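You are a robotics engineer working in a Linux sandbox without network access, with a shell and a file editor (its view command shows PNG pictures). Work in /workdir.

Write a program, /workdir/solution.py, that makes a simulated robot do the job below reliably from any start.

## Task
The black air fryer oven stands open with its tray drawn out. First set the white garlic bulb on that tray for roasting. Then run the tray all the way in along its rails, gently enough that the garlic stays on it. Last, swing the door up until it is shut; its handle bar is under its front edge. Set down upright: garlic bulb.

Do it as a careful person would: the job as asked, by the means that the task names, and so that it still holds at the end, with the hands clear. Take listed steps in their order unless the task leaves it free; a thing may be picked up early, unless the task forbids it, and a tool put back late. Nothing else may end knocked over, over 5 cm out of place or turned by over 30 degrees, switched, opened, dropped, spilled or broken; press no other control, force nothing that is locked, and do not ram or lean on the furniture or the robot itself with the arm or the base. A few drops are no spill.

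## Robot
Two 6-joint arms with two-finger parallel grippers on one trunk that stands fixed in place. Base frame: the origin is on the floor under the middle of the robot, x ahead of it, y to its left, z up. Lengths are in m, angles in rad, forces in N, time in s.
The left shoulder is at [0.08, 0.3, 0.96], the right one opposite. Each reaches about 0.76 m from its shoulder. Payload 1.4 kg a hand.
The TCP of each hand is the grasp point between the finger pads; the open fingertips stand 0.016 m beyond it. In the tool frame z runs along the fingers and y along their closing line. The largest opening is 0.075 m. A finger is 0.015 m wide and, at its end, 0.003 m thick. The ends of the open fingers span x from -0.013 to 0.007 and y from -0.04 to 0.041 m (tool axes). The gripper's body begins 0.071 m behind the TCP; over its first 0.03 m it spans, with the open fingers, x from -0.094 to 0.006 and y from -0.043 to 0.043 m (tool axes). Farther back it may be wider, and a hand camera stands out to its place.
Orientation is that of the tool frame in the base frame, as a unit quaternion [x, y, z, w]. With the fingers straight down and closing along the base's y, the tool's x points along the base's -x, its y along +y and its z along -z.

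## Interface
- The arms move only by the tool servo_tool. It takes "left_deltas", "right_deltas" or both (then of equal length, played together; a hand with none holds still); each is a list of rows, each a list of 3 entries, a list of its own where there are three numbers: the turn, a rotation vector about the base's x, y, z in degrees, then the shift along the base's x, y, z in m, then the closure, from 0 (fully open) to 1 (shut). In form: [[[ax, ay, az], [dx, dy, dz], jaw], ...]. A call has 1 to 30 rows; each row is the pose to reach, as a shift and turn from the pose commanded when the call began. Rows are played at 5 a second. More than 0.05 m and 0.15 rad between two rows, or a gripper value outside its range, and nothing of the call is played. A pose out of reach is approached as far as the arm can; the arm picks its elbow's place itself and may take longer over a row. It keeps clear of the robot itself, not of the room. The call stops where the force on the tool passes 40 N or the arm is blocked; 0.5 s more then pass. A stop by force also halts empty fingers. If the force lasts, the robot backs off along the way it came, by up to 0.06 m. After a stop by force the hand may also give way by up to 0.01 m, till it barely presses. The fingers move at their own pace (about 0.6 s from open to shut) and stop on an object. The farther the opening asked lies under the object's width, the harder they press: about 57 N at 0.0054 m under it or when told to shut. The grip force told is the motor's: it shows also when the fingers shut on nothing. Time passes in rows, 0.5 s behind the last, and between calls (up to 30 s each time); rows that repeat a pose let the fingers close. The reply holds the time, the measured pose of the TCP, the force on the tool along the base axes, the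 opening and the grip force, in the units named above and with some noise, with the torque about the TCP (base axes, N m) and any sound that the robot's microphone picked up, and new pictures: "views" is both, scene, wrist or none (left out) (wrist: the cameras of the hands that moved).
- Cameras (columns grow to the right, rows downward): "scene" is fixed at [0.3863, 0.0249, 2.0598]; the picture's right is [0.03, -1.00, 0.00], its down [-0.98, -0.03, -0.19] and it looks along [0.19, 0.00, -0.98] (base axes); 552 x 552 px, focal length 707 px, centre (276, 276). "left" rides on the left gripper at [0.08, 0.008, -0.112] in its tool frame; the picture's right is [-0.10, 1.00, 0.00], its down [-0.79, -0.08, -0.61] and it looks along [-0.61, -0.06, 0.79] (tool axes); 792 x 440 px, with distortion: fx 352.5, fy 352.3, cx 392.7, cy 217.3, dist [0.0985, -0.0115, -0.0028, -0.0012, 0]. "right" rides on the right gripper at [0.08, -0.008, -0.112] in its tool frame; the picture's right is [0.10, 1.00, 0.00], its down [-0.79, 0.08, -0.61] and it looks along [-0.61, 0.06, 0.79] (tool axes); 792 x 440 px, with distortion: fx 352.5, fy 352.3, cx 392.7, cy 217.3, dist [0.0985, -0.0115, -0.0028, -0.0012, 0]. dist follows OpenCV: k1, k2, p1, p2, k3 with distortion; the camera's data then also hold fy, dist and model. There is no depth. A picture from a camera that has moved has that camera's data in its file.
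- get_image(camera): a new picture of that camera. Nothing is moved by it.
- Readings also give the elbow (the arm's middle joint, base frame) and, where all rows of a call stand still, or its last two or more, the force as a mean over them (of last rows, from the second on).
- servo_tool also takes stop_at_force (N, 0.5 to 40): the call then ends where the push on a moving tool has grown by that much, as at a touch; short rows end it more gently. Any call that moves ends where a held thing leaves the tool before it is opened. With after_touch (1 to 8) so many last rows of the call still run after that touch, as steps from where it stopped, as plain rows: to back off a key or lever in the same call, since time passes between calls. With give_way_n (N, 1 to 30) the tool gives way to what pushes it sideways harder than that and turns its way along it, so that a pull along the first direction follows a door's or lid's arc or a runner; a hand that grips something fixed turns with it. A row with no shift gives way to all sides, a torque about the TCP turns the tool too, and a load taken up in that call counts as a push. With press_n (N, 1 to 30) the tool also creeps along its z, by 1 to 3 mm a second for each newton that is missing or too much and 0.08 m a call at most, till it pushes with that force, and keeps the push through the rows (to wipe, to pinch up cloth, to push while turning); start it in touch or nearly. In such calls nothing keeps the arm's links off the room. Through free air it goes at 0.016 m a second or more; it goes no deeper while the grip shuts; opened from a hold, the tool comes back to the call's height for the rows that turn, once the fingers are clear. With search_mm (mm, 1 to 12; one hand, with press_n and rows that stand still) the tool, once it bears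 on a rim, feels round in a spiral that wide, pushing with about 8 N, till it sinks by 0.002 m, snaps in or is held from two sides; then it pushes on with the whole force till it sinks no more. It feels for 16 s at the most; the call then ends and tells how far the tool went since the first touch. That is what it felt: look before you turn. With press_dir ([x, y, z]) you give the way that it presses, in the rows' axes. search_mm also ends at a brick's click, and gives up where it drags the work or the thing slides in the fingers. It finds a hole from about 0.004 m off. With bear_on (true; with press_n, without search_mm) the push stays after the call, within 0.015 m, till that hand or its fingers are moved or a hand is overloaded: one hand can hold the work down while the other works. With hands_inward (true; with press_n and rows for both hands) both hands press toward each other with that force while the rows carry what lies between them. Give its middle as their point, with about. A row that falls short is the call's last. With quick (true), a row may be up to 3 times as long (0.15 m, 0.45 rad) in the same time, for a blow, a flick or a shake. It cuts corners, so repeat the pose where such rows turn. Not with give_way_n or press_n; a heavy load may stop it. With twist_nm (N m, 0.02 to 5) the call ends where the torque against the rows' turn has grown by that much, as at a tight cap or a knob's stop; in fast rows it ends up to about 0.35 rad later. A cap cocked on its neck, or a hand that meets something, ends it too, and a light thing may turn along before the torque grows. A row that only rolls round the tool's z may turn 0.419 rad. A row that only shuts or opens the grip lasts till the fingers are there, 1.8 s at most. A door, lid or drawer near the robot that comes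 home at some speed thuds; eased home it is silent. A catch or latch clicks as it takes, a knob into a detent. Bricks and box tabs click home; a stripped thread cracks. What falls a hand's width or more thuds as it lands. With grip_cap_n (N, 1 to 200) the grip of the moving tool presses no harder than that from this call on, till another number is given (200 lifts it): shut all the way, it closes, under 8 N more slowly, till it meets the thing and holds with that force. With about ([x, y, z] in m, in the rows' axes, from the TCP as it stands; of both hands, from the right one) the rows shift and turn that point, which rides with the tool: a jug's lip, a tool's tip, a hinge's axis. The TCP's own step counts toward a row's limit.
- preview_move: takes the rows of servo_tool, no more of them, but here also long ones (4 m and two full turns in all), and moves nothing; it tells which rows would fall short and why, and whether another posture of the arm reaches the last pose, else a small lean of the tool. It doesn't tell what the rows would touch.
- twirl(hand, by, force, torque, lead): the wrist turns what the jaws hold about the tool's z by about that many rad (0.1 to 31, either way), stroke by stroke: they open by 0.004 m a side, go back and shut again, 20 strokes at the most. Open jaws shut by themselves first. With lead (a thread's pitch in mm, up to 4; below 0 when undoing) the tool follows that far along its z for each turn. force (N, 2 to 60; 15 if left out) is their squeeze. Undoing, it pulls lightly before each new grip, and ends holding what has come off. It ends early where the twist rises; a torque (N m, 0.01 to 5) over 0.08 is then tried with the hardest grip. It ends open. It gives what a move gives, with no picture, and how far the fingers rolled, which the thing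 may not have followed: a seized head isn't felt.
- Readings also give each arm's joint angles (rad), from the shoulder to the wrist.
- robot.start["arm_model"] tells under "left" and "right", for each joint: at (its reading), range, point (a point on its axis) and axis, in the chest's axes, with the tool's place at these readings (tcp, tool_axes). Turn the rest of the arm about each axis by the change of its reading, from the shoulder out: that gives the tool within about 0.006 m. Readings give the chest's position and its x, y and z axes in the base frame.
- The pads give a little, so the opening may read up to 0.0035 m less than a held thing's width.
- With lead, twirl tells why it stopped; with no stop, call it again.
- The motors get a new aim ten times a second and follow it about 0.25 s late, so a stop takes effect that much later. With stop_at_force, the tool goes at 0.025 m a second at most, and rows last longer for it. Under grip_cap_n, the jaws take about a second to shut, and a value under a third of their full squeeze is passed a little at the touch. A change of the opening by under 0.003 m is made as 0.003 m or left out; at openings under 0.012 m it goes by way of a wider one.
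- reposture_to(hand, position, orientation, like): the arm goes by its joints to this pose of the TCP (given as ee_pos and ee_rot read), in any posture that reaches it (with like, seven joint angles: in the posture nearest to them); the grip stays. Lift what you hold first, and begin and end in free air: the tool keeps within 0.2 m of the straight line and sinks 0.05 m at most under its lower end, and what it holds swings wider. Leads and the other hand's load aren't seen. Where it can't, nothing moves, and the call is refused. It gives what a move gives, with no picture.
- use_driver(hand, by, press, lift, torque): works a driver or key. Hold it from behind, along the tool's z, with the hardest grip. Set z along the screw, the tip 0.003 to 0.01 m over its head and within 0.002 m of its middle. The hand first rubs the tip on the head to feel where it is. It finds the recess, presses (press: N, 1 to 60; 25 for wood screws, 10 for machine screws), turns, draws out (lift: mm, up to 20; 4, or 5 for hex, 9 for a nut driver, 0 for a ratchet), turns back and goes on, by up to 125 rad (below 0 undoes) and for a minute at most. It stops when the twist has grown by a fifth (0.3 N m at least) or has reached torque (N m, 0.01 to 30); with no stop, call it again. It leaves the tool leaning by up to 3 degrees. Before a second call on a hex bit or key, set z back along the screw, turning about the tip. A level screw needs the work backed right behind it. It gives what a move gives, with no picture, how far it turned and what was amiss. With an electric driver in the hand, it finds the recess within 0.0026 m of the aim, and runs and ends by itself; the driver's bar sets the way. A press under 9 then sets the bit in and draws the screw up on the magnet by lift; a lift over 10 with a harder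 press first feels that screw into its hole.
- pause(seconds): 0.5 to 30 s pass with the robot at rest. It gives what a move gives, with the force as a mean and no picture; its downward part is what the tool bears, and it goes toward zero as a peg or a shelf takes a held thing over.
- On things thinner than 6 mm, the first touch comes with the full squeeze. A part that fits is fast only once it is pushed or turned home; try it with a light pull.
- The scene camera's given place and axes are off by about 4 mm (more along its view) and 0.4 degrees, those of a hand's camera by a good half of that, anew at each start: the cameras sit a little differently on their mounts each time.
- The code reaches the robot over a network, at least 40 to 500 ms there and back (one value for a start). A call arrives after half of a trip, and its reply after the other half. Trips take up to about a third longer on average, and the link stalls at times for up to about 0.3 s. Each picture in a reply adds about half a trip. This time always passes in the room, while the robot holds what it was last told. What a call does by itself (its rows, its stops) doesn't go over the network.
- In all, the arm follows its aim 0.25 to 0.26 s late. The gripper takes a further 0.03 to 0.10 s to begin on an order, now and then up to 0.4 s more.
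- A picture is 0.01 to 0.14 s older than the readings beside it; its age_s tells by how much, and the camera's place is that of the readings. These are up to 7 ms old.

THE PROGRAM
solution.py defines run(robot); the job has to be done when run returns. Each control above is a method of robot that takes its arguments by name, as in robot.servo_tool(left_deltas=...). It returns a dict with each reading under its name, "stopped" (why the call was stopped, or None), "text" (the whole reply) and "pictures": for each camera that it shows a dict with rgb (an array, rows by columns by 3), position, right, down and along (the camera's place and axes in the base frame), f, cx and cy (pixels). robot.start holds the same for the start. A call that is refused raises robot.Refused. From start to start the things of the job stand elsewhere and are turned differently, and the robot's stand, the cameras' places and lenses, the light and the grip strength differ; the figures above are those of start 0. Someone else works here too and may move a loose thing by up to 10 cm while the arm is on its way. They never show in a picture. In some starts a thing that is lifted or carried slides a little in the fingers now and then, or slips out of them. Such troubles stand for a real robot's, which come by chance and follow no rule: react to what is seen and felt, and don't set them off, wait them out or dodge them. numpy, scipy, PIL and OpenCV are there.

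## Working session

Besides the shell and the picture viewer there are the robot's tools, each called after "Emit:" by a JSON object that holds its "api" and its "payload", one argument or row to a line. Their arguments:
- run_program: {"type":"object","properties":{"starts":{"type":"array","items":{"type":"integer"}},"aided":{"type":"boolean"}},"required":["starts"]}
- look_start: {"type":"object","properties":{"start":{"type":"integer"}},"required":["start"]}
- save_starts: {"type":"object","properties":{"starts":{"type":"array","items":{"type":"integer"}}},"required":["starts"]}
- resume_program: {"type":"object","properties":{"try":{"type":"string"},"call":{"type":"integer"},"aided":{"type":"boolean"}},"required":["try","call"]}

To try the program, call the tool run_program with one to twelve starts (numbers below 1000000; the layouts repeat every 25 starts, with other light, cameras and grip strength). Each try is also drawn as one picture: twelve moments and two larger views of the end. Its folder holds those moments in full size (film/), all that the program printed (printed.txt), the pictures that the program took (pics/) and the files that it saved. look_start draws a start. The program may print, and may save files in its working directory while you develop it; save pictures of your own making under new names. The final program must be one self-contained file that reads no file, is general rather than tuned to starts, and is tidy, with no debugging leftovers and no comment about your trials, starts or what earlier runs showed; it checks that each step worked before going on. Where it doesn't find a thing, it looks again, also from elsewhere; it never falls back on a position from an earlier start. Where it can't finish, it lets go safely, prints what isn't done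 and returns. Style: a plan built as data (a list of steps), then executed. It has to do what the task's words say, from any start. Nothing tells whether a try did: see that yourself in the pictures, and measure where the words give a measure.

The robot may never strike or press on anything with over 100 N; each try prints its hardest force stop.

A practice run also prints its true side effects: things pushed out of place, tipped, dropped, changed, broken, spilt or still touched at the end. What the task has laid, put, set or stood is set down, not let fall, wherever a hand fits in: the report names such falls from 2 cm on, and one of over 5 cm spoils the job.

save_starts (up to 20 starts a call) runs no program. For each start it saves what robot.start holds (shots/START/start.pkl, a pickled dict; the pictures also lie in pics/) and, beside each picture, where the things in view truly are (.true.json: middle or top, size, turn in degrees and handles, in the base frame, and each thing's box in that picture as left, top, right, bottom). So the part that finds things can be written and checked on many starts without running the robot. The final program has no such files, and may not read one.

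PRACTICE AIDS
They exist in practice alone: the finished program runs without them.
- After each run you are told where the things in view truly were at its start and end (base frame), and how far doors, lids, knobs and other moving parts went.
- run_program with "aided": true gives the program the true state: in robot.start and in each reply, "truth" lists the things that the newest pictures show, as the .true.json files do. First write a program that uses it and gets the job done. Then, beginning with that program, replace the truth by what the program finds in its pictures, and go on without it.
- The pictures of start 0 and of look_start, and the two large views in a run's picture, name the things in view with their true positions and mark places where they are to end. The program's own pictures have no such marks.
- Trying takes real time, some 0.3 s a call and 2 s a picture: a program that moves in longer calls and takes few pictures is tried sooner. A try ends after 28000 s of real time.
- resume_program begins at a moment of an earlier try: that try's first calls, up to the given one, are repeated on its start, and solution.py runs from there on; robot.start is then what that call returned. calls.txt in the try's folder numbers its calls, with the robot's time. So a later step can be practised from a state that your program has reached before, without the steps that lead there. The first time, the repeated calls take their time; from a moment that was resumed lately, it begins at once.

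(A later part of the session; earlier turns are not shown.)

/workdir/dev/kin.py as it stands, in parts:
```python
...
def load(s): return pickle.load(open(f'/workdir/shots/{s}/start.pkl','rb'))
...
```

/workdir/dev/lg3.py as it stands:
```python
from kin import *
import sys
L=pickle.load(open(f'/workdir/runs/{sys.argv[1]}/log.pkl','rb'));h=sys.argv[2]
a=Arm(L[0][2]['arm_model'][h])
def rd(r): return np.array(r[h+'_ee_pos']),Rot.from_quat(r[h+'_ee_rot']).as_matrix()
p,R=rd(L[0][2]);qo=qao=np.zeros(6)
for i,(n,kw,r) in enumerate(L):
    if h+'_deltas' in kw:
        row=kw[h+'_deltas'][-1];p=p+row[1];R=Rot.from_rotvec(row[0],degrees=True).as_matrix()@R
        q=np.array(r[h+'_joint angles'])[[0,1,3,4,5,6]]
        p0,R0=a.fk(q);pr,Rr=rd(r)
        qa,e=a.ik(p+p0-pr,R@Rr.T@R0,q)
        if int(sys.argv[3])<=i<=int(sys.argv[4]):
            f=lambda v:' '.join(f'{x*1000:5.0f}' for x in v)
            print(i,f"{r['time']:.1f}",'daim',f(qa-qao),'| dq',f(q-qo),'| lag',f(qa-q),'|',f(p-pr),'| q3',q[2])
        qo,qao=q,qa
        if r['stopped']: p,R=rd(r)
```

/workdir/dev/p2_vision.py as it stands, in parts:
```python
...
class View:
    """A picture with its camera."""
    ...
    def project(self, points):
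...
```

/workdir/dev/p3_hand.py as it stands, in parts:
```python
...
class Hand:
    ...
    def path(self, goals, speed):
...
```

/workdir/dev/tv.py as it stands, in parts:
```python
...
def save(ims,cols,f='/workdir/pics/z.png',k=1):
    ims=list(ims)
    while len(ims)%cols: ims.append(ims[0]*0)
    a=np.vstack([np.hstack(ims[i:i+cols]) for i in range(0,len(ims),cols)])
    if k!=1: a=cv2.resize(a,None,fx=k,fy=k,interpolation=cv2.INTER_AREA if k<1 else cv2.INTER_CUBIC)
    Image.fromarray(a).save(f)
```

Emit:
{"api": "run_program", "payload": {
  "starts": [1,2,4,11,21,23],
  "aided": true
}}

```text
start 1: the program ran to its end; ended at 175 s after 97 calls; force stops 1, the hardest at 40 N; side effects: none; picture: runs/010_start1/film.png
truly, at the start (base frame, m): garlic bulb middle [0.649, -0.245, 0.943], turned 6.0 degrees; air fryer oven tray top [0.745, 0.17, 0.993], turned -90.0 degrees; air fryer oven tray middle [0.745, 0.17, 0.993], slid to 0.17 (shut 0.0, open 0.17); air fryer oven door middle [0.642, 0.17, 0.948], turned to 81.8 degrees (shut 0.0, open 88.0); hulled strawberry middle [0.552, -0.28, 0.932], turned -180.0 degrees; fruit tartlet middle [0.53, 0.4, 0.933]; snack tray middle [0.585, 0.43, 0.925], turned -176.0 degrees; fruit tartlet middle [0.55, 0.5, 0.933]; fruit tartlet middle [0.6, 0.43, 0.933]; fruit tartlet middle [0.63, 0.351, 0.932]; fruit tartlet middle [0.63, 0.51, 0.933]; can drawer middle [0.744, -0.11, 0.746], slid to 0.0 (shut 0.0, open 0.432)
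truly, at the end (base frame, m): air fryer oven door middle [0.768, 0.17, 1.066], turned to 0.5 degrees (shut 0.0, open 88.0); hulled strawberry middle [0.552, -0.28, 0.932], turned -180.0 degrees; fruit tartlet middle [0.53, 0.4, 0.933]; snack tray middle [0.585, 0.43, 0.925], turned -176.0 degrees; fruit tartlet middle [0.63, 0.35, 0.933]; fruit tartlet middle [0.6, 0.43, 0.933]; fruit tartlet middle [0.55, 0.5, 0.933]; fruit tartlet middle [0.63, 0.51, 0.933]
truly, parts that move: air fryer oven tray slides from 0 (shut) to 170 (open) mm: 170 at the start, -0 to 170 on the way, 0 at the end; air fryer oven door turns from 0 (shut) to 88 (open) degrees: 81.8 at the start, -0 to 81.9 on the way, 0.5 at the end; can drawer slides from 0 (shut) to 432 (open) mm: 0 at the start, 0 to 0 on the way, 0 at the end; air fryer oven dial turns from 0 (shut) to 270 (open) degrees: 0 at the start, 0 to 0 on the way, 0 at the end; utensil top drawer slides from 0 (shut) to 432 (open) mm: 0 at the start, 0 to 0 on the way, 0 at the end
Done.

start 2: the program ran to its end; ended at 93 s after 55 calls; force stops 0; side effects: garlic was dropped, not set down; garlic bulb was let fall 11 cm into its place; picture: runs/010_start2/film.png
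truly, at the start (base frame, m): garlic bulb middle [0.594, -0.178, 0.943], turned 79.0 degrees; air fryer oven tray top [0.745, 0.12, 0.993], turned -90.0 degrees; air fryer oven tray middle [0.745, 0.12, 0.993], slid to 0.17 (shut 0.0, open 0.17); air fryer oven door middle [0.642, 0.12, 0.948], turned to 81.8 degrees (shut 0.0, open 88.0); fruit tartlet middle [0.53, 0.35, 0.933]; snack tray middle [0.585, 0.38, 0.925], turned -176.0 degrees; fruit tartlet middle [0.6, 0.38, 0.933]; fruit tartlet middle [0.63, 0.301, 0.932]; hulled strawberry middle [0.74, -0.33, 0.932], turned -180.0 degrees; can drawer middle [0.744, -0.16, 0.746], slid to 0.0 (shut 0.0, open 0.432)
truly, at the end (base frame, m): garlic bulb middle [0.608, -0.102, 0.943], turned 86.0 degrees; air fryer oven tray top [0.745, 0.12, 0.993], turned -90.0 degrees; air fryer oven tray middle [0.745, 0.12, 0.993], slid to 0.17 (shut 0.0, open 0.17); air fryer oven door middle [0.642, 0.12, 0.948], turned to 81.8 degrees (shut 0.0, open 88.0); hulled strawberry middle [0.74, -0.33, 0.932], turned -180.0 degrees; air fryer oven dial middle [0.769, 0.21, 1.245], turned to 0.0 degrees (shut 0.0, open 270.0); can drawer middle [0.744, -0.16, 0.746], slid to 0.0 (shut 0.0, open 0.432); air fryer oven middle [0.925, 0.12, 1.109], turned -90.0 degrees; fruit tartlet middle [0.63, 0.301, 0.932]
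truly, parts that move: air fryer oven tray slides from 0 (shut) to 170 (open) mm: 170 at the start, 170 to 170 on the way, 170 at the end; air fryer oven door turns from 0 (shut) to 88 (open) degrees: 81.8 at the start, 81.8 to 81.8 on the way, 81.8 at the end; can drawer slides from 0 (shut) to 432 (open) mm: 0 at the start, 0 to 0 on the way, 0 at the end; air fryer oven dial turns from 0 (shut) to 270 (open) degrees: 0 at the start, 0 to 0 on the way, 0 at the end
Trying to set the garlic upright on the tray: the fingers have no good hold of the garlic.
Trying to set the garlic upright on the tray: the garlic is not where it was.
Trying to set the garlic upright on the tray: the garlic is not where it was.
Trying to set the garlic upright on the tray: the garlic slipped from the fingers.
Not done: set the garlic upright on the tray; run the tray all the way in; swing the door shut; take the hands clear

start 4: the program ran to its end; ended at 94 s after 54 calls; force stops 0; side effects: garlic tipped; garlic was dropped, not set down; garlic bulb was let fall 6 cm into its place; picture: runs/010_start4/film.png
truly, at the start (base frame, m): garlic bulb middle [0.578, -0.167, 0.943], turned 118.0 degrees; air fryer oven tray top [0.745, 0.17, 0.993], turned -90.0 degrees; air fryer oven tray middle [0.745, 0.17, 0.993], slid to 0.17 (shut 0.0, open 0.17); air fryer oven door middle [0.642, 0.17, 0.948], turned to 81.8 degrees (shut 0.0, open 88.0); fruit tartlet middle [0.53, 0.4, 0.933]; snack tray middle [0.585, 0.43, 0.925], turned -176.0 degrees; hulled strawberry middle [0.708, -0.28, 0.932], turned -180.0 degrees; fruit tartlet middle [0.55, 0.5, 0.933]; fruit tartlet middle [0.6, 0.43, 0.933]; fruit tartlet middle [0.63, 0.351, 0.932]; fruit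 tartlet middle [0.63, 0.51, 0.933]; can drawer middle [0.744, -0.11, 0.746], slid to 0.0 (shut 0.0, open 0.432)
truly, at the end (base frame, m): garlic bulb middle [0.551, -0.014, 0.931], turned -109.0 degrees; air fryer oven tray top [0.745, 0.17, 0.993], turned -90.0 degrees; air fryer oven tray middle [0.745, 0.17, 0.993], slid to 0.17 (shut 0.0, open 0.17); air fryer oven door middle [0.642, 0.17, 0.948], turned to 81.8 degrees (shut 0.0, open 88.0); fruit tartlet middle [0.53, 0.4, 0.933]; snack tray middle [0.585, 0.43, 0.925], turned -176.0 degrees; fruit tartlet middle [0.63, 0.351, 0.932]; fruit tartlet middle [0.6, 0.43, 0.933]; fruit tartlet middle [0.55, 0.5, 0.933]; hulled strawberry middle [0.708, -0.28, 0.932], turned -180.0 degrees; fruit tartlet middle [0.63, 0.51, 0.933]
truly, parts that move: air fryer oven tray slides from 0 (shut) to 170 (open) mm: 170 at the start, 170 to 170 on the way, 170 at the end; air fryer oven door turns from 0 (shut) to 88 (open) degrees: 81.8 at the start, 81.8 to 81.8 on the way, 81.8 at the end; can drawer slides from 0 (shut) to 432 (open) mm: 0 at the start, 0 to 0 on the way, 0 at the end; air fryer oven dial turns from 0 (shut) to 270 (open) degrees: 0 at the start, 0 to 0 on the way, 0 at the end
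Trying to set the garlic upright on the tray: the garlic is not where it was.
Trying to set the garlic upright on the tray: the garlic slipped from the fingers.
Trying to set the garlic upright on the tray: the garlic is out of reach.
Trying to set the garlic upright on the tray: the garlic is out of reach.
Not done: set the garlic upright on the tray; run the tray all the way in; swing the door shut; take the hands clear

start 11: the program ran to its end; ended at 115 s after 73 calls; force stops 0; side effects: none; picture: runs/010_start11/film.png
truly, at the start (base frame, m): garlic bulb middle [0.62, -0.141, 0.943], turned -139.0 degrees; air fryer oven tray top [0.695, 0.12, 0.993], turned -90.0 degrees; air fryer oven tray middle [0.695, 0.12, 0.993], slid to 0.17 (shut 0.0, open 0.17); air fryer oven door middle [0.592, 0.12, 0.948], turned to 81.8 degrees (shut 0.0, open 88.0); fruit tartlet middle [0.48, 0.35, 0.933]; hulled strawberry middle [0.511, -0.33, 0.932], turned -180.0 degrees; snack tray middle [0.535, 0.38, 0.925], turned -176.0 degrees; fruit tartlet middle [0.5, 0.45, 0.933]; fruit tartlet middle [0.55, 0.38, 0.933]; fruit tartlet middle [0.58, 0.301, 0.932]; fruit tartlet middle [0.58, 0.46, 0.933]; utensil top drawer middle [0.694, 0.377, 0.743], slid to 0.0 (shut 0.0, open 0.432); can drawer middle [0.694, -0.16, 0.746], slid to 0.0 (shut 0.0, open 0.432)
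truly, at the end (base frame, m): air fryer oven door middle [0.717, 0.12, 1.066], turned to 0.5 degrees (shut 0.0, open 88.0); fruit tartlet middle [0.48, 0.35, 0.933]; hulled strawberry middle [0.511, -0.33, 0.932], turned -180.0 degrees; snack tray middle [0.535, 0.38, 0.925], turned -176.0 degrees; fruit tartlet middle [0.5, 0.45, 0.933]; fruit tartlet middle [0.55, 0.38, 0.933]; fruit tartlet middle [0.58, 0.3, 0.933]; fruit tartlet middle [0.58, 0.46, 0.933]; air fryer oven dial middle [0.719, 0.21, 1.245], turned to 0.0 degrees (shut 0.0, open 270.0)
truly, parts that move: air fryer oven tray slides from 0 (shut) to 170 (open) mm: 170 at the start, -0 to 170 on the way, 0 at the end; air fryer oven door turns from 0 (shut) to 88 (open) degrees: 81.8 at the start, -0 to 81.9 on the way, 0.5 at the end; utensil top drawer slides from 0 (shut) to 432 (open) mm: 0 at the start, 0 to 0 on the way, 0 at the end; can drawer slides from 0 (shut) to 432 (open) mm: 0 at the start, 0 to 0 on the way, 0 at the end; air fryer oven dial turns from 0 (shut) to 270 (open) degrees: 0 at the start, 0 to 0 on the way, 0 at the end
Done.

start 21: the program ran to its end; ended at 134 s after 78 calls; force stops 1, the hardest at 40 N; side effects: none; picture: runs/010_start21/film.png
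truly, at the start (base frame, m): garlic bulb middle [0.564, -0.195, 0.943], turned -170.0 degrees; air fryer oven tray top [0.745, 0.07, 0.993], turned -90.0 degrees; air fryer oven tray middle [0.745, 0.07, 0.993], slid to 0.17 (shut 0.0, open 0.17); air fryer oven door middle [0.642, 0.07, 0.948], turned to 81.8 degrees (shut 0.0, open 88.0); fruit tartlet middle [0.53, 0.3, 0.933]; hulled strawberry middle [0.625, -0.44, 0.932], turned -180.0 degrees; snack tray middle [0.585, 0.33, 0.925], turned -176.0 degrees; fruit tartlet middle [0.6, 0.33, 0.933]; fruit tartlet middle [0.63, 0.251, 0.932]; can drawer middle [0.744, -0.21, 0.746], slid to 0.0 (shut 0.0, open 0.432)
truly, at the end (base frame, m): air fryer oven tray middle [0.915, 0.07, 0.993], slid to 0.0 (shut 0.0, open 0.17); air fryer oven door middle [0.768, 0.07, 1.066], turned to 0.4 degrees (shut 0.0, open 88.0); fruit tartlet middle [0.53, 0.3, 0.933]; snack tray middle [0.585, 0.33, 0.925], turned -176.0 degrees; fruit tartlet middle [0.6, 0.33, 0.933]; fruit tartlet middle [0.63, 0.25, 0.933]; hulled strawberry middle [0.625, -0.44, 0.932], turned -180.0 degrees
truly, parts that move: air fryer oven tray slides from 0 (shut) to 170 (open) mm: 170 at the start, -0 to 170 on the way, 0 at the end; air fryer oven door turns from 0 (shut) to 88 (open) degrees: 81.8 at the start, -0 to 81.9 on the way, 0.4 at the end; can drawer slides from 0 (shut) to 432 (open) mm: 0 at the start, 0 to 0 on the way, 0 at the end; air fryer oven dial turns from 0 (shut) to 270 (open) degrees: 0 at the start, 0 to 0 on the way, 0 at the end; utensil top drawer slides from 0 (shut) to 432 (open) mm: 0 at the start, 0 to 0 on the way, 0 at the end
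Done.

start 23: the program ran to its end; ended at 184 s after 113 calls; force stops 1, the hardest at 40 N; side effects: none; picture: runs/010_start23/film.png
truly, at the start (base frame, m): garlic bulb middle [0.715, -0.194, 0.943], turned -52.0 degrees; air fryer oven tray top [0.745, 0.17, 0.993], turned -90.0 degrees; air fryer oven tray middle [0.745, 0.17, 0.993], slid to 0.17 (shut 0.0, open 0.17); air fryer oven door middle [0.642, 0.17, 0.948], turned to 81.8 degrees (shut 0.0, open 88.0); fruit tartlet middle [0.53, 0.4, 0.933]; snack tray middle [0.585, 0.43, 0.925], turned -176.0 degrees; hulled strawberry middle [0.703, -0.28, 0.932], turned 180.0 degrees; fruit tartlet middle [0.55, 0.5, 0.933]; fruit tartlet middle [0.6, 0.43, 0.933]; fruit tartlet middle [0.63, 0.351, 0.932]; fruit tartlet middle [0.63, 0.51, 0.933]; can drawer middle [0.744, -0.11, 0.746], slid to 0.0 (shut 0.0, open 0.432)
truly, at the end (base frame, m): air fryer oven door middle [0.767, 0.17, 1.066], turned to 0.5 degrees (shut 0.0, open 88.0); fruit tartlet middle [0.53, 0.4, 0.933]; snack tray middle [0.585, 0.43, 0.925], turned -176.0 degrees; fruit tartlet middle [0.6, 0.43, 0.933]; fruit tartlet middle [0.63, 0.35, 0.933]; fruit tartlet middle [0.55, 0.5, 0.933]; hulled strawberry middle [0.703, -0.28, 0.932], turned 180.0 degrees; fruit tartlet middle [0.63, 0.51, 0.933]
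truly, parts that move: air fryer oven tray slides from 0 (shut) to 170 (open) mm: 170 at the start, -0 to 170 on the way, 0 at the end; air fryer oven door turns from 0 (shut) to 88 (open) degrees: 81.8 at the start, 0 to 81.9 on the way, 0.5 at the end; can drawer slides from 0 (shut) to 432 (open) mm: 0 at the start, 0 to 0 on the way, 0 at the end; air fryer oven dial turns from 0 (shut) to 270 (open) degrees: 0 at the start, 0 to 0 on the way, 0 at the end; utensil top drawer slides from 0 (shut) to 432 (open) mm: 0 at the start, 0 to 0 on the way, 0 at the end
Trying to set the garlic upright on the tray: the garlic slipped from the fingers.
Done.
```

```bash
cd /workdir/runs && for s in 2 4 23; do echo == $s; grep -E -v '^    c|push|\] in |sight|down' 010_start$s/notes.txt | cut -c1-190 | head -48;  grep -h 'stopped' 010_start$s/notes.txt | cut -c1-200; done; grep -h 'stopped' 010_start1/notes.txt 010_start21/notes.txt | cut -c1-200
```

```text
== 2
[3] survey [-182.9 -298.3   21. ] 0.686 [([0.594, -0.178, 0.943], 0)]
[3] carry left 0.008 [-29.2  28.    0. ] [3. 0. 9.]
[5] pick left tilt [1.4 0.7 2.1] miss [  1.7 -15.2   9.2] off [-1.7 15.2 -9.2] 0.54 [-26.2  28.8   0.6] [([0.594, -0.178, 0.943], 0)]
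[7] pick left tilt [1.4 0.7 2.1] miss [ 2.4 -1.3  0. ] off [-4.1 16.5 -9.2] 0.486 [-29.1  28.    0.4] [([0.594, -0.178, 0.943], 0)]
[11] pick left tilt [1.4 0.7 2.1] miss [ 4.2 -0.3  1.7] off [ -8.3  16.8 -10.9] 0.431 [-29.4  27.7  -0.1] [([0.594, -0.178, 0.943], 0)]
[15] grasp [-11.1  -1.1   5.9]
[16] gripped [-16.7  -0.    3.3] 0.047
[17] held [-17.3   9.2  14.3] 0.185 0.047 [([0.593, -0.177, 0.943], 0)] [ 582.5 -159.7  928.4] [-30.1  28.7   0.1]
[18] trouble [([0.593, -0.177, 0.943], 0)]
[20] TROUBLE the fingers have no good hold of the garlic
[22] survey [-183.7 -297.6   21. ] 0.689 [([0.593, -0.177, 0.943], 0)]
[22] carry left 0.009 [-29.2  28.    0. ] [3. 0. 9.]
[24] pick left tilt [1.5 0.7 1.9] miss [ 8.9 -7.8 -4.3] off [-15.   23.2  -6.5] 0.328 [-29.7  26.4  -0.6] [([0.593, -0.177, 0.943], 0)]
[25] trouble [([0.593, -0.177, 0.943], 0)]
[27] TROUBLE the garlic is not where it was
[29] survey [-183.7 -297.5   21. ] 0.686 [([0.593, -0.177, 0.943], 0)]
[29] carry left 0.009 [-29.2  28.    0. ] [3. 0. 9.]
[31] pick left tilt [1.4 0.8 1.9] miss [ 6.8 -7.1 -3.4] off [-12.9  22.5  -7.4] 0.33 [-28.9  26.1  -0.4] [([0.593, -0.177, 0.943], 0)]
[32] trouble [([0.593, -0.177, 0.943], 0)]
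[34] TROUBLE the garlic is not where it was
[36] survey [-183.7 -297.6   21. ] 0.681 [([0.593, -0.177, 0.943], 0)]
[36] carry left 0.009 [-29.2  28.    0. ] [3. 0. 9.]
[38] pick left tilt [1.4 0.8 1.9] miss [ 5.4 -6.  -3.3] off [-11.5  21.3  -7.5] 0.331 [-29.1  26.3  -0.5] [([0.593, -0.177, 0.943], 0)]
[40] pick left tilt [1.4 0.8 1.9] miss [-6.2  6.   2.2] off [-5.3 15.3 -9.7] 0.491 [-29.7  28.1  -0.1] [([0.593, -0.177, 0.943], 0)]
[45] pick left tilt [1.4 0.8 1.9] miss [ 3.3 -1.8  1.6] off [ -8.6  17.1 -11.3] 0.343 [-28.9  28.4   0.4] [([0.593, -0.177, 0.943], 0)]
[49] grasp [13.6  0.3 12.6]
[50] gripped [ 8.3  0.  12. ] 0.043
[51] held [ 4.8  0.3 12.2] 0.207 0.043 [([0.594, -0.177, 0.943], 1)] [ 583.7 -160.2  945.6] [-29.6  26.5  -0.1]
[53] trouble [([0.608, -0.102, 1.056], 1)]
  HEARD ['heard: thud']
[55] TROUBLE the garlic slipped from the fingers
== 4
[3] survey [-194.3 -334.2   21. ] 0.656 [([0.578, -0.167, 0.943], 0)]
[3] carry left 0.011 [-24.4  26.    0. ] [-2.  0.  5.]
[5] pick left tilt [0.2 2.2 1.4] miss [17.7  9.1 14.5] off [-17.7  -9.1 -14.5] 0.098 [-23.   27.6  -1.3] [([0.556, -0.244, 0.943], 0)]
[6] trouble [([0.556, -0.244, 0.943], 0)]
[8] TROUBLE the garlic is not where it was
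[10] survey [-216.3 -410.7   21. ] 0.682 [([0.556, -0.244, 0.943], 0)]
[10] carry right 0.012 [ 5.9 42.  -0. ] [-2.  0.  5.]
[12] pick right tilt [-0.5  2.   1. ] miss [0.3 7.9 8.8] off [-0.3 -7.9 -8.8] 0.595 [ 6.3 44.7 -0.6] [([0.556, -0.244, 0.943], 0)]
[15] pick right tilt [-0.5  2.   1. ] miss [0.3 0.7 0.1] off [-0.6 -8.7 -8.8] 0.59 [ 6.4 40.9  0.1] [([0.556, -0.244, 0.943], 0)]
[20] pick right tilt [-0.5  2.   1. ] miss [ 0.1 -0.2  0.6] off [-0.7 -8.5 -9.4] 0.389 [ 6.1 42.7  0.3] [([0.556, -0.244, 0.943], 0)]
[22] grasp [0.8 0.3 5.6]
[23] gripped [1.3 0.  5.9] 0.045
[24] held [1.3 0.7 6.9] 0.416 0.045 [([0.556, -0.244, 0.943], 0)] [ 551.8 -249.6  940.2] [ 5.8 42.3  0.2]
[26] held [1.3 0.5 6.9] 0.483 0.045 [([0.547, -0.134, 0.963], 1)] [ 542.2 -137.7  960.4] [19.  42.6  0.7]
[30] held [1.5 0.5 6.5] 0.458 0.045 [([0.562, -0.124, 0.943], 1)] [ 556.8 -127.8  940.6] [19.3 42.3  0.7]
[36] put [-2.1  0.5  0.8] [ 0.01 -0.    1.  ] 0.603 [([0.562, -0.124, 0.943], 0)]
[38] survey [-210.3 -291.1   21. ] 0.678 [([0.562, -0.124, 0.943], 0)]
[38] carry left 0.013 [-40.7  32.    0. ] [-2.  0.  5.]
[40] pick left tilt [0.3 2.8 1.7] miss [ 1.3  0.5 11.9] off [ -1.3  -0.5 -11.9] 0.477 [-39.8  31.7  -0.4] [([0.562, -0.124, 0.943], 0)]
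[42] pick left tilt [0.3 2.8 1.7] miss [ 0.7 -2.  -0. ] off [ -2.    1.5 -11.9] 0.55 [-40.8  33.   -0.2] [([0.562, -0.124, 0.943], 0)]
[45] pick left tilt [0.3 2.8 1.7] miss [-0.2 -0.4  0.7] off [ -1.8   1.9 -12.7] 0.364 [-40.9  31.9   0. ] [([0.562, -0.124, 0.943], 0)]
[45] grasp [-3.1  0.4  5. ]
[46] gripped [0.4 0.  3.5] 0.045
[47] held [-8.5 -6.5 11.1] 0.182 0.045 [([0.562, -0.125, 0.943], 0)] [ 556.8 -128.4  937.1] [-41.3  31.2   0.1]
[49] trouble [([0.551, -0.014, 0.931], 123)]
[51] TROUBLE the garlic slipped from the fingers
[53] survey [-216.8 -188.1   21. ] 0.636 [([0.551, -0.014, 0.931], 123)]
[53] carry right -0.011 [65.1 60.   0. ] [-2.  0.  5.]
[53] TROUBLE the garlic is out of reach
[54] survey [-216.9 -188.1   21. ] 0.637 [([0.551, -0.014, 0.931], 123)]
[54] carry right -0.012 [65.1 60.   0. ] [-2.  0.  5.]
[54] TROUBLE the garlic is out of reach
    c48 l t81.2 n22 d[140.1 344.7 105.9] j1.00 -> [ 587.9  -33.9 1050.1] F[-1.7, 1.4, -1.1] w0.0251 g0.0 stopped in row 10 (left hand): the held thing left the tool; the commanded pose is now the 
== 23
[3] survey [ -55.6 -361.5   21. ] 0.676 [([0.715, -0.194, 0.943], 0)]
[3] carry right 0.012 [ 2.6 40.   0. ] [-2.  0.  5.]
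[5] pick right tilt [-0.8 -1.7  1.4] miss [ 3.3  8.8 -5.8] off [-3.3 -8.8  5.8] 0.552 [ 3.  37.7 -0.8] [([0.715, -0.194, 0.943], 0)]
[7] pick right tilt [-0.8 -1.7  1.4] miss [1.1 0.5 0. ] off [-4.3 -9.3  5.7] 0.554 [ 3.  40.2 -0.4] [([0.715, -0.194, 0.943], 0)]
[10] pick right tilt [-0.8 -1.7  1.4] miss [ 2.8 -2.1 -1. ] off [-7.1 -7.3  6.7] 0.37 [ 2.6 39.8 -0. ] [([0.715, -0.194, 0.943], 0)]
[10] grasp [-2.8 -3.3  5.6]
[11] gripped [-6.4 -0.   1.1] 0.044
[12] held [-6.7  3.6  3.8] 0.172 0.044 [([0.716, -0.19, 0.943], 0)] [ 706.4 -198.8  930.5] [ 2.6 40.1  0.1]
[14] held [-13.9  -0.6  12.1] 0.429 0.044 [([0.575, -0.107, 0.952], 1)] [ 557.8 -117.9  943.1] [19.5 41.8 -0.2]
[18] held [-14.   -0.4  12.4] 0.381 0.044 [([0.59, -0.1, 0.948], 2)] [ 573.6 -110.7  937.7] [19.7 40.2 -0.1]
[24] put [10.7  1.9  0.7] [-0.02 -0.02  1.  ] 0.591 [([0.592, -0.099, 0.943], 0)]
[26] survey [-178.7 -268.    21. ] 0.667 [([0.592, -0.099, 0.943], 0)]
[26] carry left 0.013 [-19.6  34.    0. ] [-2.  0.  5.]
[28] pick left tilt [-0.8 -0.2 -0.4] miss [6.6 6.9 2.3] off [-6.6 -6.9 -2.3] 0.406 [-20.6  32.9  -1.5] [([0.592, -0.099, 0.943], 0)]
[30] pick left tilt [-0.8 -0.2 -0.4] miss [0.  2.5 0.2] off [-6.6 -9.3 -2.4] 0.552 [-19.3  34.8   0.5] [([0.592, -0.099, 0.943], 0)]
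[33] pick left tilt [-0.8 -0.2 -0.4] miss [ 1.5 -1.   0.1] off [-8.1 -8.3 -2.5] 0.359 [-19.7  33.8   0. ] [([0.592, -0.099, 0.943], 0)]
[33] grasp [-2.1 -0.1  4.7]
[34] gripped [-2.5  0.   2.1] 0.05
[35] held [-7.7 -3.2 12.8] 0.274 0.05 [([0.591, -0.099, 0.943], 0)] [ 586.8 -106.3  934.8] [-19.8  33.6  -0.1]
[37] trouble [([0.573, -0.089, 0.943], 0)]
[39] TROUBLE the garlic slipped from the fingers
[41] survey [-197.5 -257.4   21. ] 0.667 [([0.573, -0.089, 0.943], 0)]
[41] carry left 0.012 [-1.8 34.   0. ] [-2.  0.  5.]
[43] pick left tilt [-1.   0.  -0.3] miss [-3.6 -0.9  0.1] off [-3.3 -7.8 -2.6] 0.456 [-2.5 34.5 -0.4] [([0.573, -0.089, 0.943], 0)]
[46] pick left tilt [-1.   0.  -0.3] miss [2.1 2.2 0. ] off [ -5.3 -10.   -2.6] 0.57 [-1.5 33.3 -0.4] [([0.573, -0.089, 0.943], 0)]
[49] pick left tilt [-1.   0.  -0.3] miss [ 1.7 -0.3  0.2] off [-7.  -9.7 -2.9] 0.388 [-1.6 33.9  0.4] [([0.573, -0.089, 0.943], 0)]
[49] grasp [-3.6 -0.1  4.5]
[50] gripped [-6.   0.   2.7] 0.05
[51] held [-4.1 -3.4  6.6] 0.175 0.05 [([0.572, -0.089, 0.943], 1)] [564.9 -96.5 931.7] [-1.8 34.7  0.7]
[53] held [-0.9 -8.1 -5.6] 0.139 0.05 [([0.686, 0.218, 1.041], 1)] [ 678.7  209.4 1027.6] [-8.  35.1  0.7]
[57] held [ 5.4  1.7 10.9] 0.128 0.05 [([0.709, 0.218, 1.023], 1)] [ 701.   209.8 1009.1] [-8.1 34.3  0.6]
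[63] put [-0.3 -2.3 -1.6] [ 0.15 -0.03  0.99] 0.458 [([0.709, 0.218, 1.023], 0)]
[65] survey [-62.8  49.4 100. ] 0.698 [([0.709, 0.218, 1.023], 0)]
[84] inside [105.9  47.2 103. ] [0.1  0.01 1.  ] 0.322 [([0.878, 0.218, 1.023], 0)] [-0.0]
[101] bar [-0.   1.7 -1.3] 0.014
[102] swing True 53.48 0.014 [23.3  0.6 41. ]
[104] swing True 2.573 0.014 [ 2.1 -0.6  1.6]
  HEARD ['heard: click']
[112] door [0.5]
    c36 l t60.0 n20 d[ 96.9 317.4 101.2] j1.00 -> [ 589.8  -58.2 1025.1] F[-0.8, 1.1, -0.3] w0.0381 g0.1 stopped in row 6 (left hand): the held thing left the tool; the commanded pose is now the  
    c96 l t154.8 n1 d[ 4. -0.  0.] j0.72 -> [530.7 160.2 929.2] F[-0.3, 0.0, -0.8] w0.0205 g0.0 stopped in row 1 (left hand): the force on the tool passed its limit at 40 N (the readings 
    c80 l t144.1 n1 d[ 4. -0.  0.] j0.72 -> [533.3 159.8 936.6] F[-0.2, -0.5, 0.4] w0.0211 g0.1 stopped in row 1 (left hand): the force on the tool passed its limit at 40 N (the readings 
    c62 l t105.3 n1 d[3.9 0.  0. ] j0.72 -> [531.4  58.4 937.1] F[1.3, -1.6, 0.2] w0.0206 g0.0 stopped in row 1 (left hand): the force on the tool passed its limit at 40 N (the readings 
```

```bash
cd /workdir/dev && python3 lg3.py 010_start2 left 4 17; python3 lg3.py 010_start2 left 39 52; grep -E 'c52 ' ../runs/010_start2/notes.txt | cut -c1-420; for s in 1 11 21 23; do echo; grep -E '\] (in|bar|swing|door) ' ../runs/010_start$s/notes.txt | cut -c1-80; done; grep -E '\] push' ../runs/010_start21/notes.txt | cut -c1-60
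```

```text
4 12.3 daim   677  1351 -1261  -373   167    55 | dq   675  1341 -1265  -370   176    68 | lag     5     6    10   -11    -4    -7 |    -2    -3    -7 | q3 0.901
5 13.1 daim     1     0     0    -0     1     1 | dq     0     0     0     0    -2     0 | lag     6     7    11   -11    -1    -6 |    -2    -3    -7 | q3 0.901
6 14.9 daim    -3   185  -201    -8   -48   -20 | dq     2   179  -185   -18   -42   -24 | lag     1    13    -5    -1    -8    -3 |    -0    -2    -6 | q3 0.716
7 15.7 daim     0     0    -0     2     0    -0 | dq     0     0     0     2     0     0 | lag     1    13    -5    -1    -8    -3 |    -0    -2    -6 | q3 0.716
8 17.2 daim   -12   302  -471   165    -9     1 | dq    -7   253  -369   110   -10     0 | lag    -4    61  -106    54    -7    -2 |     2     1    -6 | q3 0.347
9 18.0 daim    -8    13    -0   -23    -8    -4 | dq     0     0    -3     0     0     0 | lag   -12    75  -104    32   -16    -6 |     8     1   -12 | q3 0.344
10 18.9 daim    -9    14    -0   -20    -9    -6 | dq    -9    35   -56    21    -7    -2 | lag   -12    54   -48   -10   -18   -10 |    10    -1   -14 | q3 0.288
11 19.6 daim     0    -0    -0     0     0     0 | dq     0     0     0     0     0     0 | lag   -12    54   -48   -10   -18   -10 |    10    -1   -14 | q3 0.288
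12 20.5 daim    -3     4     0   -12    -3    -2 | dq     0     0     0     0     0     0 | lag   -14    58   -48   -22   -21   -12 |    13    -2   -14 | q3 0.288
13 21.3 daim    -2     6     0   -11    -3    -2 | dq    -3    27   -40    21    -9    -2 | lag   -13    36    -8   -53   -15   -13 |    15    -4   -10 | q3 0.248
14 22.1 daim    -0    -2    -0    -8    -2    -3 | dq     0     0     9    -4     0     0 | lag   -13    34   -17   -57   -17   -15 |    18    -6    -3 | q3 0.257
15 22.8 daim    -2    -9     0    -5    -1    -0 | dq    -2    22   -30    20     0     0 | lag   -13     3    13   -82   -18   -16 |    21    -9    10 | q3 0.227
16 25.6 daim     1     0    -0    -0     1     2 | dq     0    -3    23    -9    -7    -5 | lag   -12     7   -10   -73   -10    -8 |    21   -10    16 | q3 0.25
17 26.4 daim     0     1    -0    -0    -0    -2 | dq     0     0    -9    -9    -1    -2 | lag   -12     8    -1   -64    -9    -8 |    19    -8    10 | q3 0.241
39 74.4 daim    -4   109     0  -115   -11   -10 | dq     0   262  -323    92   -12    -7 | lag   -12   127  -217    62   -12   -15 |    18    -9    -1 | q3 0.457
40 75.2 daim    -1    -1    -0    -2     0    -1 | dq    -2     0     2     0     0     0 | lag   -11   127  -219    60   -12   -16 |    18    -9     0 | q3 0.459
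41 76.8 daim   -11    61     0   -71    -5    -4 | dq    -7   143  -190    41    -2    -3 | lag   -15    45   -29   -52   -16   -17 |    21    -8    -6 | q3 0.269
42 77.8 daim    -7    25     0   -29    -5    -2 | dq    -8    19    35   -42    -1    -4 | lag   -14    51   -64   -38   -20   -15 |    21   -10     3 | q3 0.304
43 78.5 daim     2   -12    -0     3     1    -0 | dq     0     0     0     0     0     0 | lag   -12    39   -64   -35   -19   -15 |    21   -12    11 | q3 0.304
44 79.3 daim     2   -11     0     2     1    -0 | dq     0    -7    14    -7     0     0 | lag   -10    35   -78   -26   -19   -16 |    22   -14    19 | q3 0.318
45 80.1 daim    -0    -0    -0     0    -0    -0 | dq     0     0     0     0     0     0 | lag   -10    34   -78   -26   -19   -16 |    22   -14    19 | q3 0.318
46 81.0 daim     2   -12     0    -1    -0    -1 | dq     1    -2     3    -2     0     0 | lag    -9    24   -81   -25   -19   -17 |    23   -17    29 | q3 0.321
47 81.8 daim     1   -13    -0    -1    -1    -2 | dq     0     4   -10     9     0     0 | lag    -8     7   -71   -35   -20   -19 |    25   -19    39 | q3 0.311
48 82.7 daim     1   -11     0    -2     1    -3 | dq     0    49   -74    61     0     0 | lag    -7   -52     3   -98   -19   -23 |    29   -24    61 | q3 0.237
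49 83.7 daim    -0   -13    -0   -34    -5     4 | dq     0   -37     2   -49    -4    -1 | lag    -8   -28     1   -82   -20   -18 |    27   -22    43 | q3 0.239
50 86.5 daim    -0     2    -0    -2     3    -2 | dq     0   -59   136   -68    -3    -4 | lag    -8    33  -135   -16   -14   -16 |    28   -22    48 | q3 0.375
51 87.2 daim     1    -1     0     1    -3     0 | dq    -1     0     5    -4    -2     0 | lag    -6    32  -140   -11   -15   -16 |    27   -23    50 | q3 0.38
52 89.8 daim  -506  -220     0   192  -298  -109 | dq  -112  -191   -59   224   -65   -31 | lag  -401     2   -81   -43  -248   -93 |   127   202    53 | q3 0.321
    c52 l t89.8 n21 d[114.5 301.6 112.6] j1.00 -> [ 604.9  -99.  1066.3] F[-4.7, 3.6, -1.9] w0.0432 g16.3  

[75] in [-266.6   -5.2   -0.8] [-2.2  0.7 -8.8]
[76] in [-239.    -5.2   -1.2] [-0.   0.5 -8.4]
[77] in [-235.7   -6.    -1.1] [ 0.7  1.3 -8.5]
[78] in [-235.    -5.9   -1.2] [ 3.9  1.2 -8.4]
[79] in [-234.3   -5.9   -1.6] [ 7.1  1.2 -8. ]
[80] in [-231.7   -7.1   -0.4] [0. 0. 0.]
[81] in [-231.5   -6.7   -0.5] [ 2.5 -0.4  0.1]
[82] in [-231.3   -6.8   -0.8] [ 4.8 -0.3  0.4]
[85] bar [-0.   0.1  0.9] 0.014
[86] swing True 53.778 0.014 [21.6  0.1 43.1]
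[88] swing True 2.65 0.014 [ 2.8 -0.2 -0.1]
[96] door [0.5]

[53] in [-265.    -6.7   -1.2] [-2.8  2.6 -9.1]
[54] in [-240.5   -7.2   -1.4] [ 0.8  3.  -8.9]
[55] in [-236.7   -7.4   -1.4] [ 1.   3.2 -8.9]
[56] in [-233.4   -7.6   -1.3] [ 1.7  3.4 -9. ]
[57] in [-233.    -7.7   -1.5] [ 5.3  3.5 -8.8]
[58] in [-229.7   -8.5   -1.4] [ 5.9  4.4 -9. ]
[60] bar [-0.  -0.1 -0.5] 0.014
[61] swing True 52.291 0.014 [21.   1.5 36.5]
[63] swing True 2.913 0.014 [3.6 2.2 1.3]
[72] door [0.5]

[56] in [-264.2   -7.9   -0.6] [-0.1  1.5 -7.4]
[57] in [-238.1   -6.5   -0.3] [ 1.1 -0.  -7.6]
[58] in [-234.7   -7.1   -0.4] [ 1.7  0.6 -7.5]
[59] in [-234.    -7.2   -0.7] [ 4.9  0.8 -7.2]
[60] in [-233.6   -7.2   -1. ] [ 8.4  0.9 -7. ]
[61] in [-232.9   -7.4   -1.4] [11.6  1.2 -6.6]
[62] in [-230.7   -9.    -0. ] [0. 0. 0.]
[63] in [-230.6   -9.1   -0.2] [1.6 0.  0.2]
[66] bar [-0.   1.2  1. ] 0.014
[67] swing True 53.451 0.014 [20.7  2.6 42.1]
[69] swing True 3.08 0.014 [ 4.6 -0.5  0. ]
[77] door [0.4]

[92] in [-263.8   -5.    -0.6] [-0.5  2.9 -4.9]
[93] in [-238.6   -5.6   -0.6] [ 1.3  3.5 -4.8]
[94] in [-235.    -5.4   -0.8] [ 1.6  3.3 -4.6]
[95] in [-234.    -6.    -0.8] [ 4.6  3.8 -4.6]
[96] in [-233.4   -6.2   -0.2] [0. 0. 0.]
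[97] in [-233.2   -5.9   -0.5] [ 3.7 -0.3  0.2]
[98] in [-232.8   -6.    -0.8] [ 7.2 -0.3  0.5]
[99] in [-228.5   -6.9   -0.5] [6.7 0.6 0.2]
[101] bar [-0.   1.7 -1.3] 0.014
[102] swing True 53.48 0.014 [23.3  0.6 41. ]
[104] swing True 2.573 0.014 [ 2.1 -0.6  1.6]
[112] door [0.5]
[41] push 0.008 [5.  4.9 3.7]
[42] push 0.011 [5.1 4.8 3.4]
[43] push 0.014 [5.  4.8 3.4]
[44] push 0.017 [5.  4.9 3.4]
[45] push 0.02 [4.7 4.9 3.3]
[46] push 0.02 [7.5 4.8 3.2]
[47] push 0.02 [10.3  6.   3.3]
[70] push 2.094 [ 3.6 -0.5 -1.1]
[71] push 1.558 [ 4.4 -0.2 -1.6]
[72] push 0.607 [ 3.4 -0.8 -2. ]
[73] push 0.158 [ 4.6 -0.3 -2.7]
```

```bash
cd /workdir/dev && python3 - <<'E'
import pickle
L=pickle.load(open('/workdir/runs/010_start2/log.pkl','rb'))
for i in (8,15,39,48,52):
    print(i,[l for l in L[i][2]['text'].split('\n') if not l.startswith(('left_','right_','chest','truth'))], L[i][2]['stopped'])
print([k for k in L[52][2]])
E
grep -E 'c(8|9|10|15|39|52) ' ../runs/010_start2/notes.txt | cut -c1-300; python3 - <<'E'
from PIL import Image
import glob,pickle,sys
sys.path.insert(0,'/workdir/dev')
from tv import *
ims=[]
for run,i,p in (('009_start19',20,[0.775,-0.109,0.931]),('010_start4',53,[0.551,-0.014,0.931]),('010_start4',38,[0.562,-0.124,0.94]),('010_start23',65,[0.709,0.218,1.02])):
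    L=pickle.load(open(f'/workdir/runs/{run}/log.pkl','rb'));v=View(L[i][2]['pictures']['scene']);u,w=v.project(np.array(p)).astype(int)
    ims.append(v.rgb[w-36:w+36,u-36:u+36].astype('uint8'))
save(ims,4,'/tmp/m.png',5)
E
```

```text
8 ['time: 17.2', "left joints allow a turn about the tool's z of: [0.0, -0.349]"] None
15 ['time: 22.8', 'left hand out of reach, approached as far as the arm can: row 1 (row 1: the arm is stretched; short by 0.007 m and 0.0 rad)', "left joints allow a turn about the tool's z of: [0.175, -0.175]"] None
39 ['time: 74.4', "left joints allow a turn about the tool's z of: [2.094, -1.92]"] None
48 ['time: 82.7', 'left hand out of reach, approached as far as the arm can: row 2 (row 2: the arm is stretched; short by 0.006 m and 0.0 rad)', "left joints allow a turn about the tool's z of: [0.175, -0.175]"] None
52 ['time: 89.8', 'left hand out of reach, approached as far as the arm can: row 8 (row 8: the arm is stretched; short by 0.011 m and 0.0 rad)', "left joints allow a turn about the tool's z of: [2.094, -1.92]"] None
['stopped', 'text', 'time', 'left_ee_pos', 'left_ee_rot', 'left_wrist_force', 'left_moment', 'left_gripper_width', 'left_grip_force', 'left_joint angles', 'left_elbow', 'left hand out of reach, approached as far as the arm can', 'right_ee_pos', 'right_ee_rot', 'right_wrist_force', 'right_moment', 'right_gripper_width', 'right_grip_force', 'right_joint angles', 'right_elbow', "left joints allow a turn about the tool's z of", 'chest position', 'chest axes', 'truth', 'pictures']
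    c8 l t17.2 n4 d[ 22.9 -13.  -30. ] j0.00 -> [ 582.1 -178.1  956.3] F[-1.2, 0.7, -0.2] w0.0749 g0.1  
    c9 l t18.0 n1 d[ 6.3  0.3 -5.2] j0.00 -> [ 582.2 -177.9  957. ] F[-4.0, 3.7, 0.2] w0.0749 g0.0  
    c10 l t18.9 n1 d[ 6.2  0.1 -5.9] j0.00 -> [ 586.9 -175.7  953. ] F[-0.9, -0.6, 1.5] w0.0749 g0.1  
    c15 l t22.8 n1 d[ 2.4 -2.3  6.8] j0.00 -> [ 587.5 -173.6  938.9] F[-0.2, 0.3, 1.3] w0.0749 g0.1  
    c39 l t74.4 n6 d[ 22.7 -19.3 -47.6] j0.00 -> [ 570.9 -171.6  986.8] F[-1.1, 1.4, -0.5] w0.0749 g0.0  
    c52 l t89.8 n21 d[114.5 301.6 112.6] j1.00 -> [ 604.9  -99.  1066.3] F[-4.7, 3.6, -1.9] w0.0432 g16.3  
```

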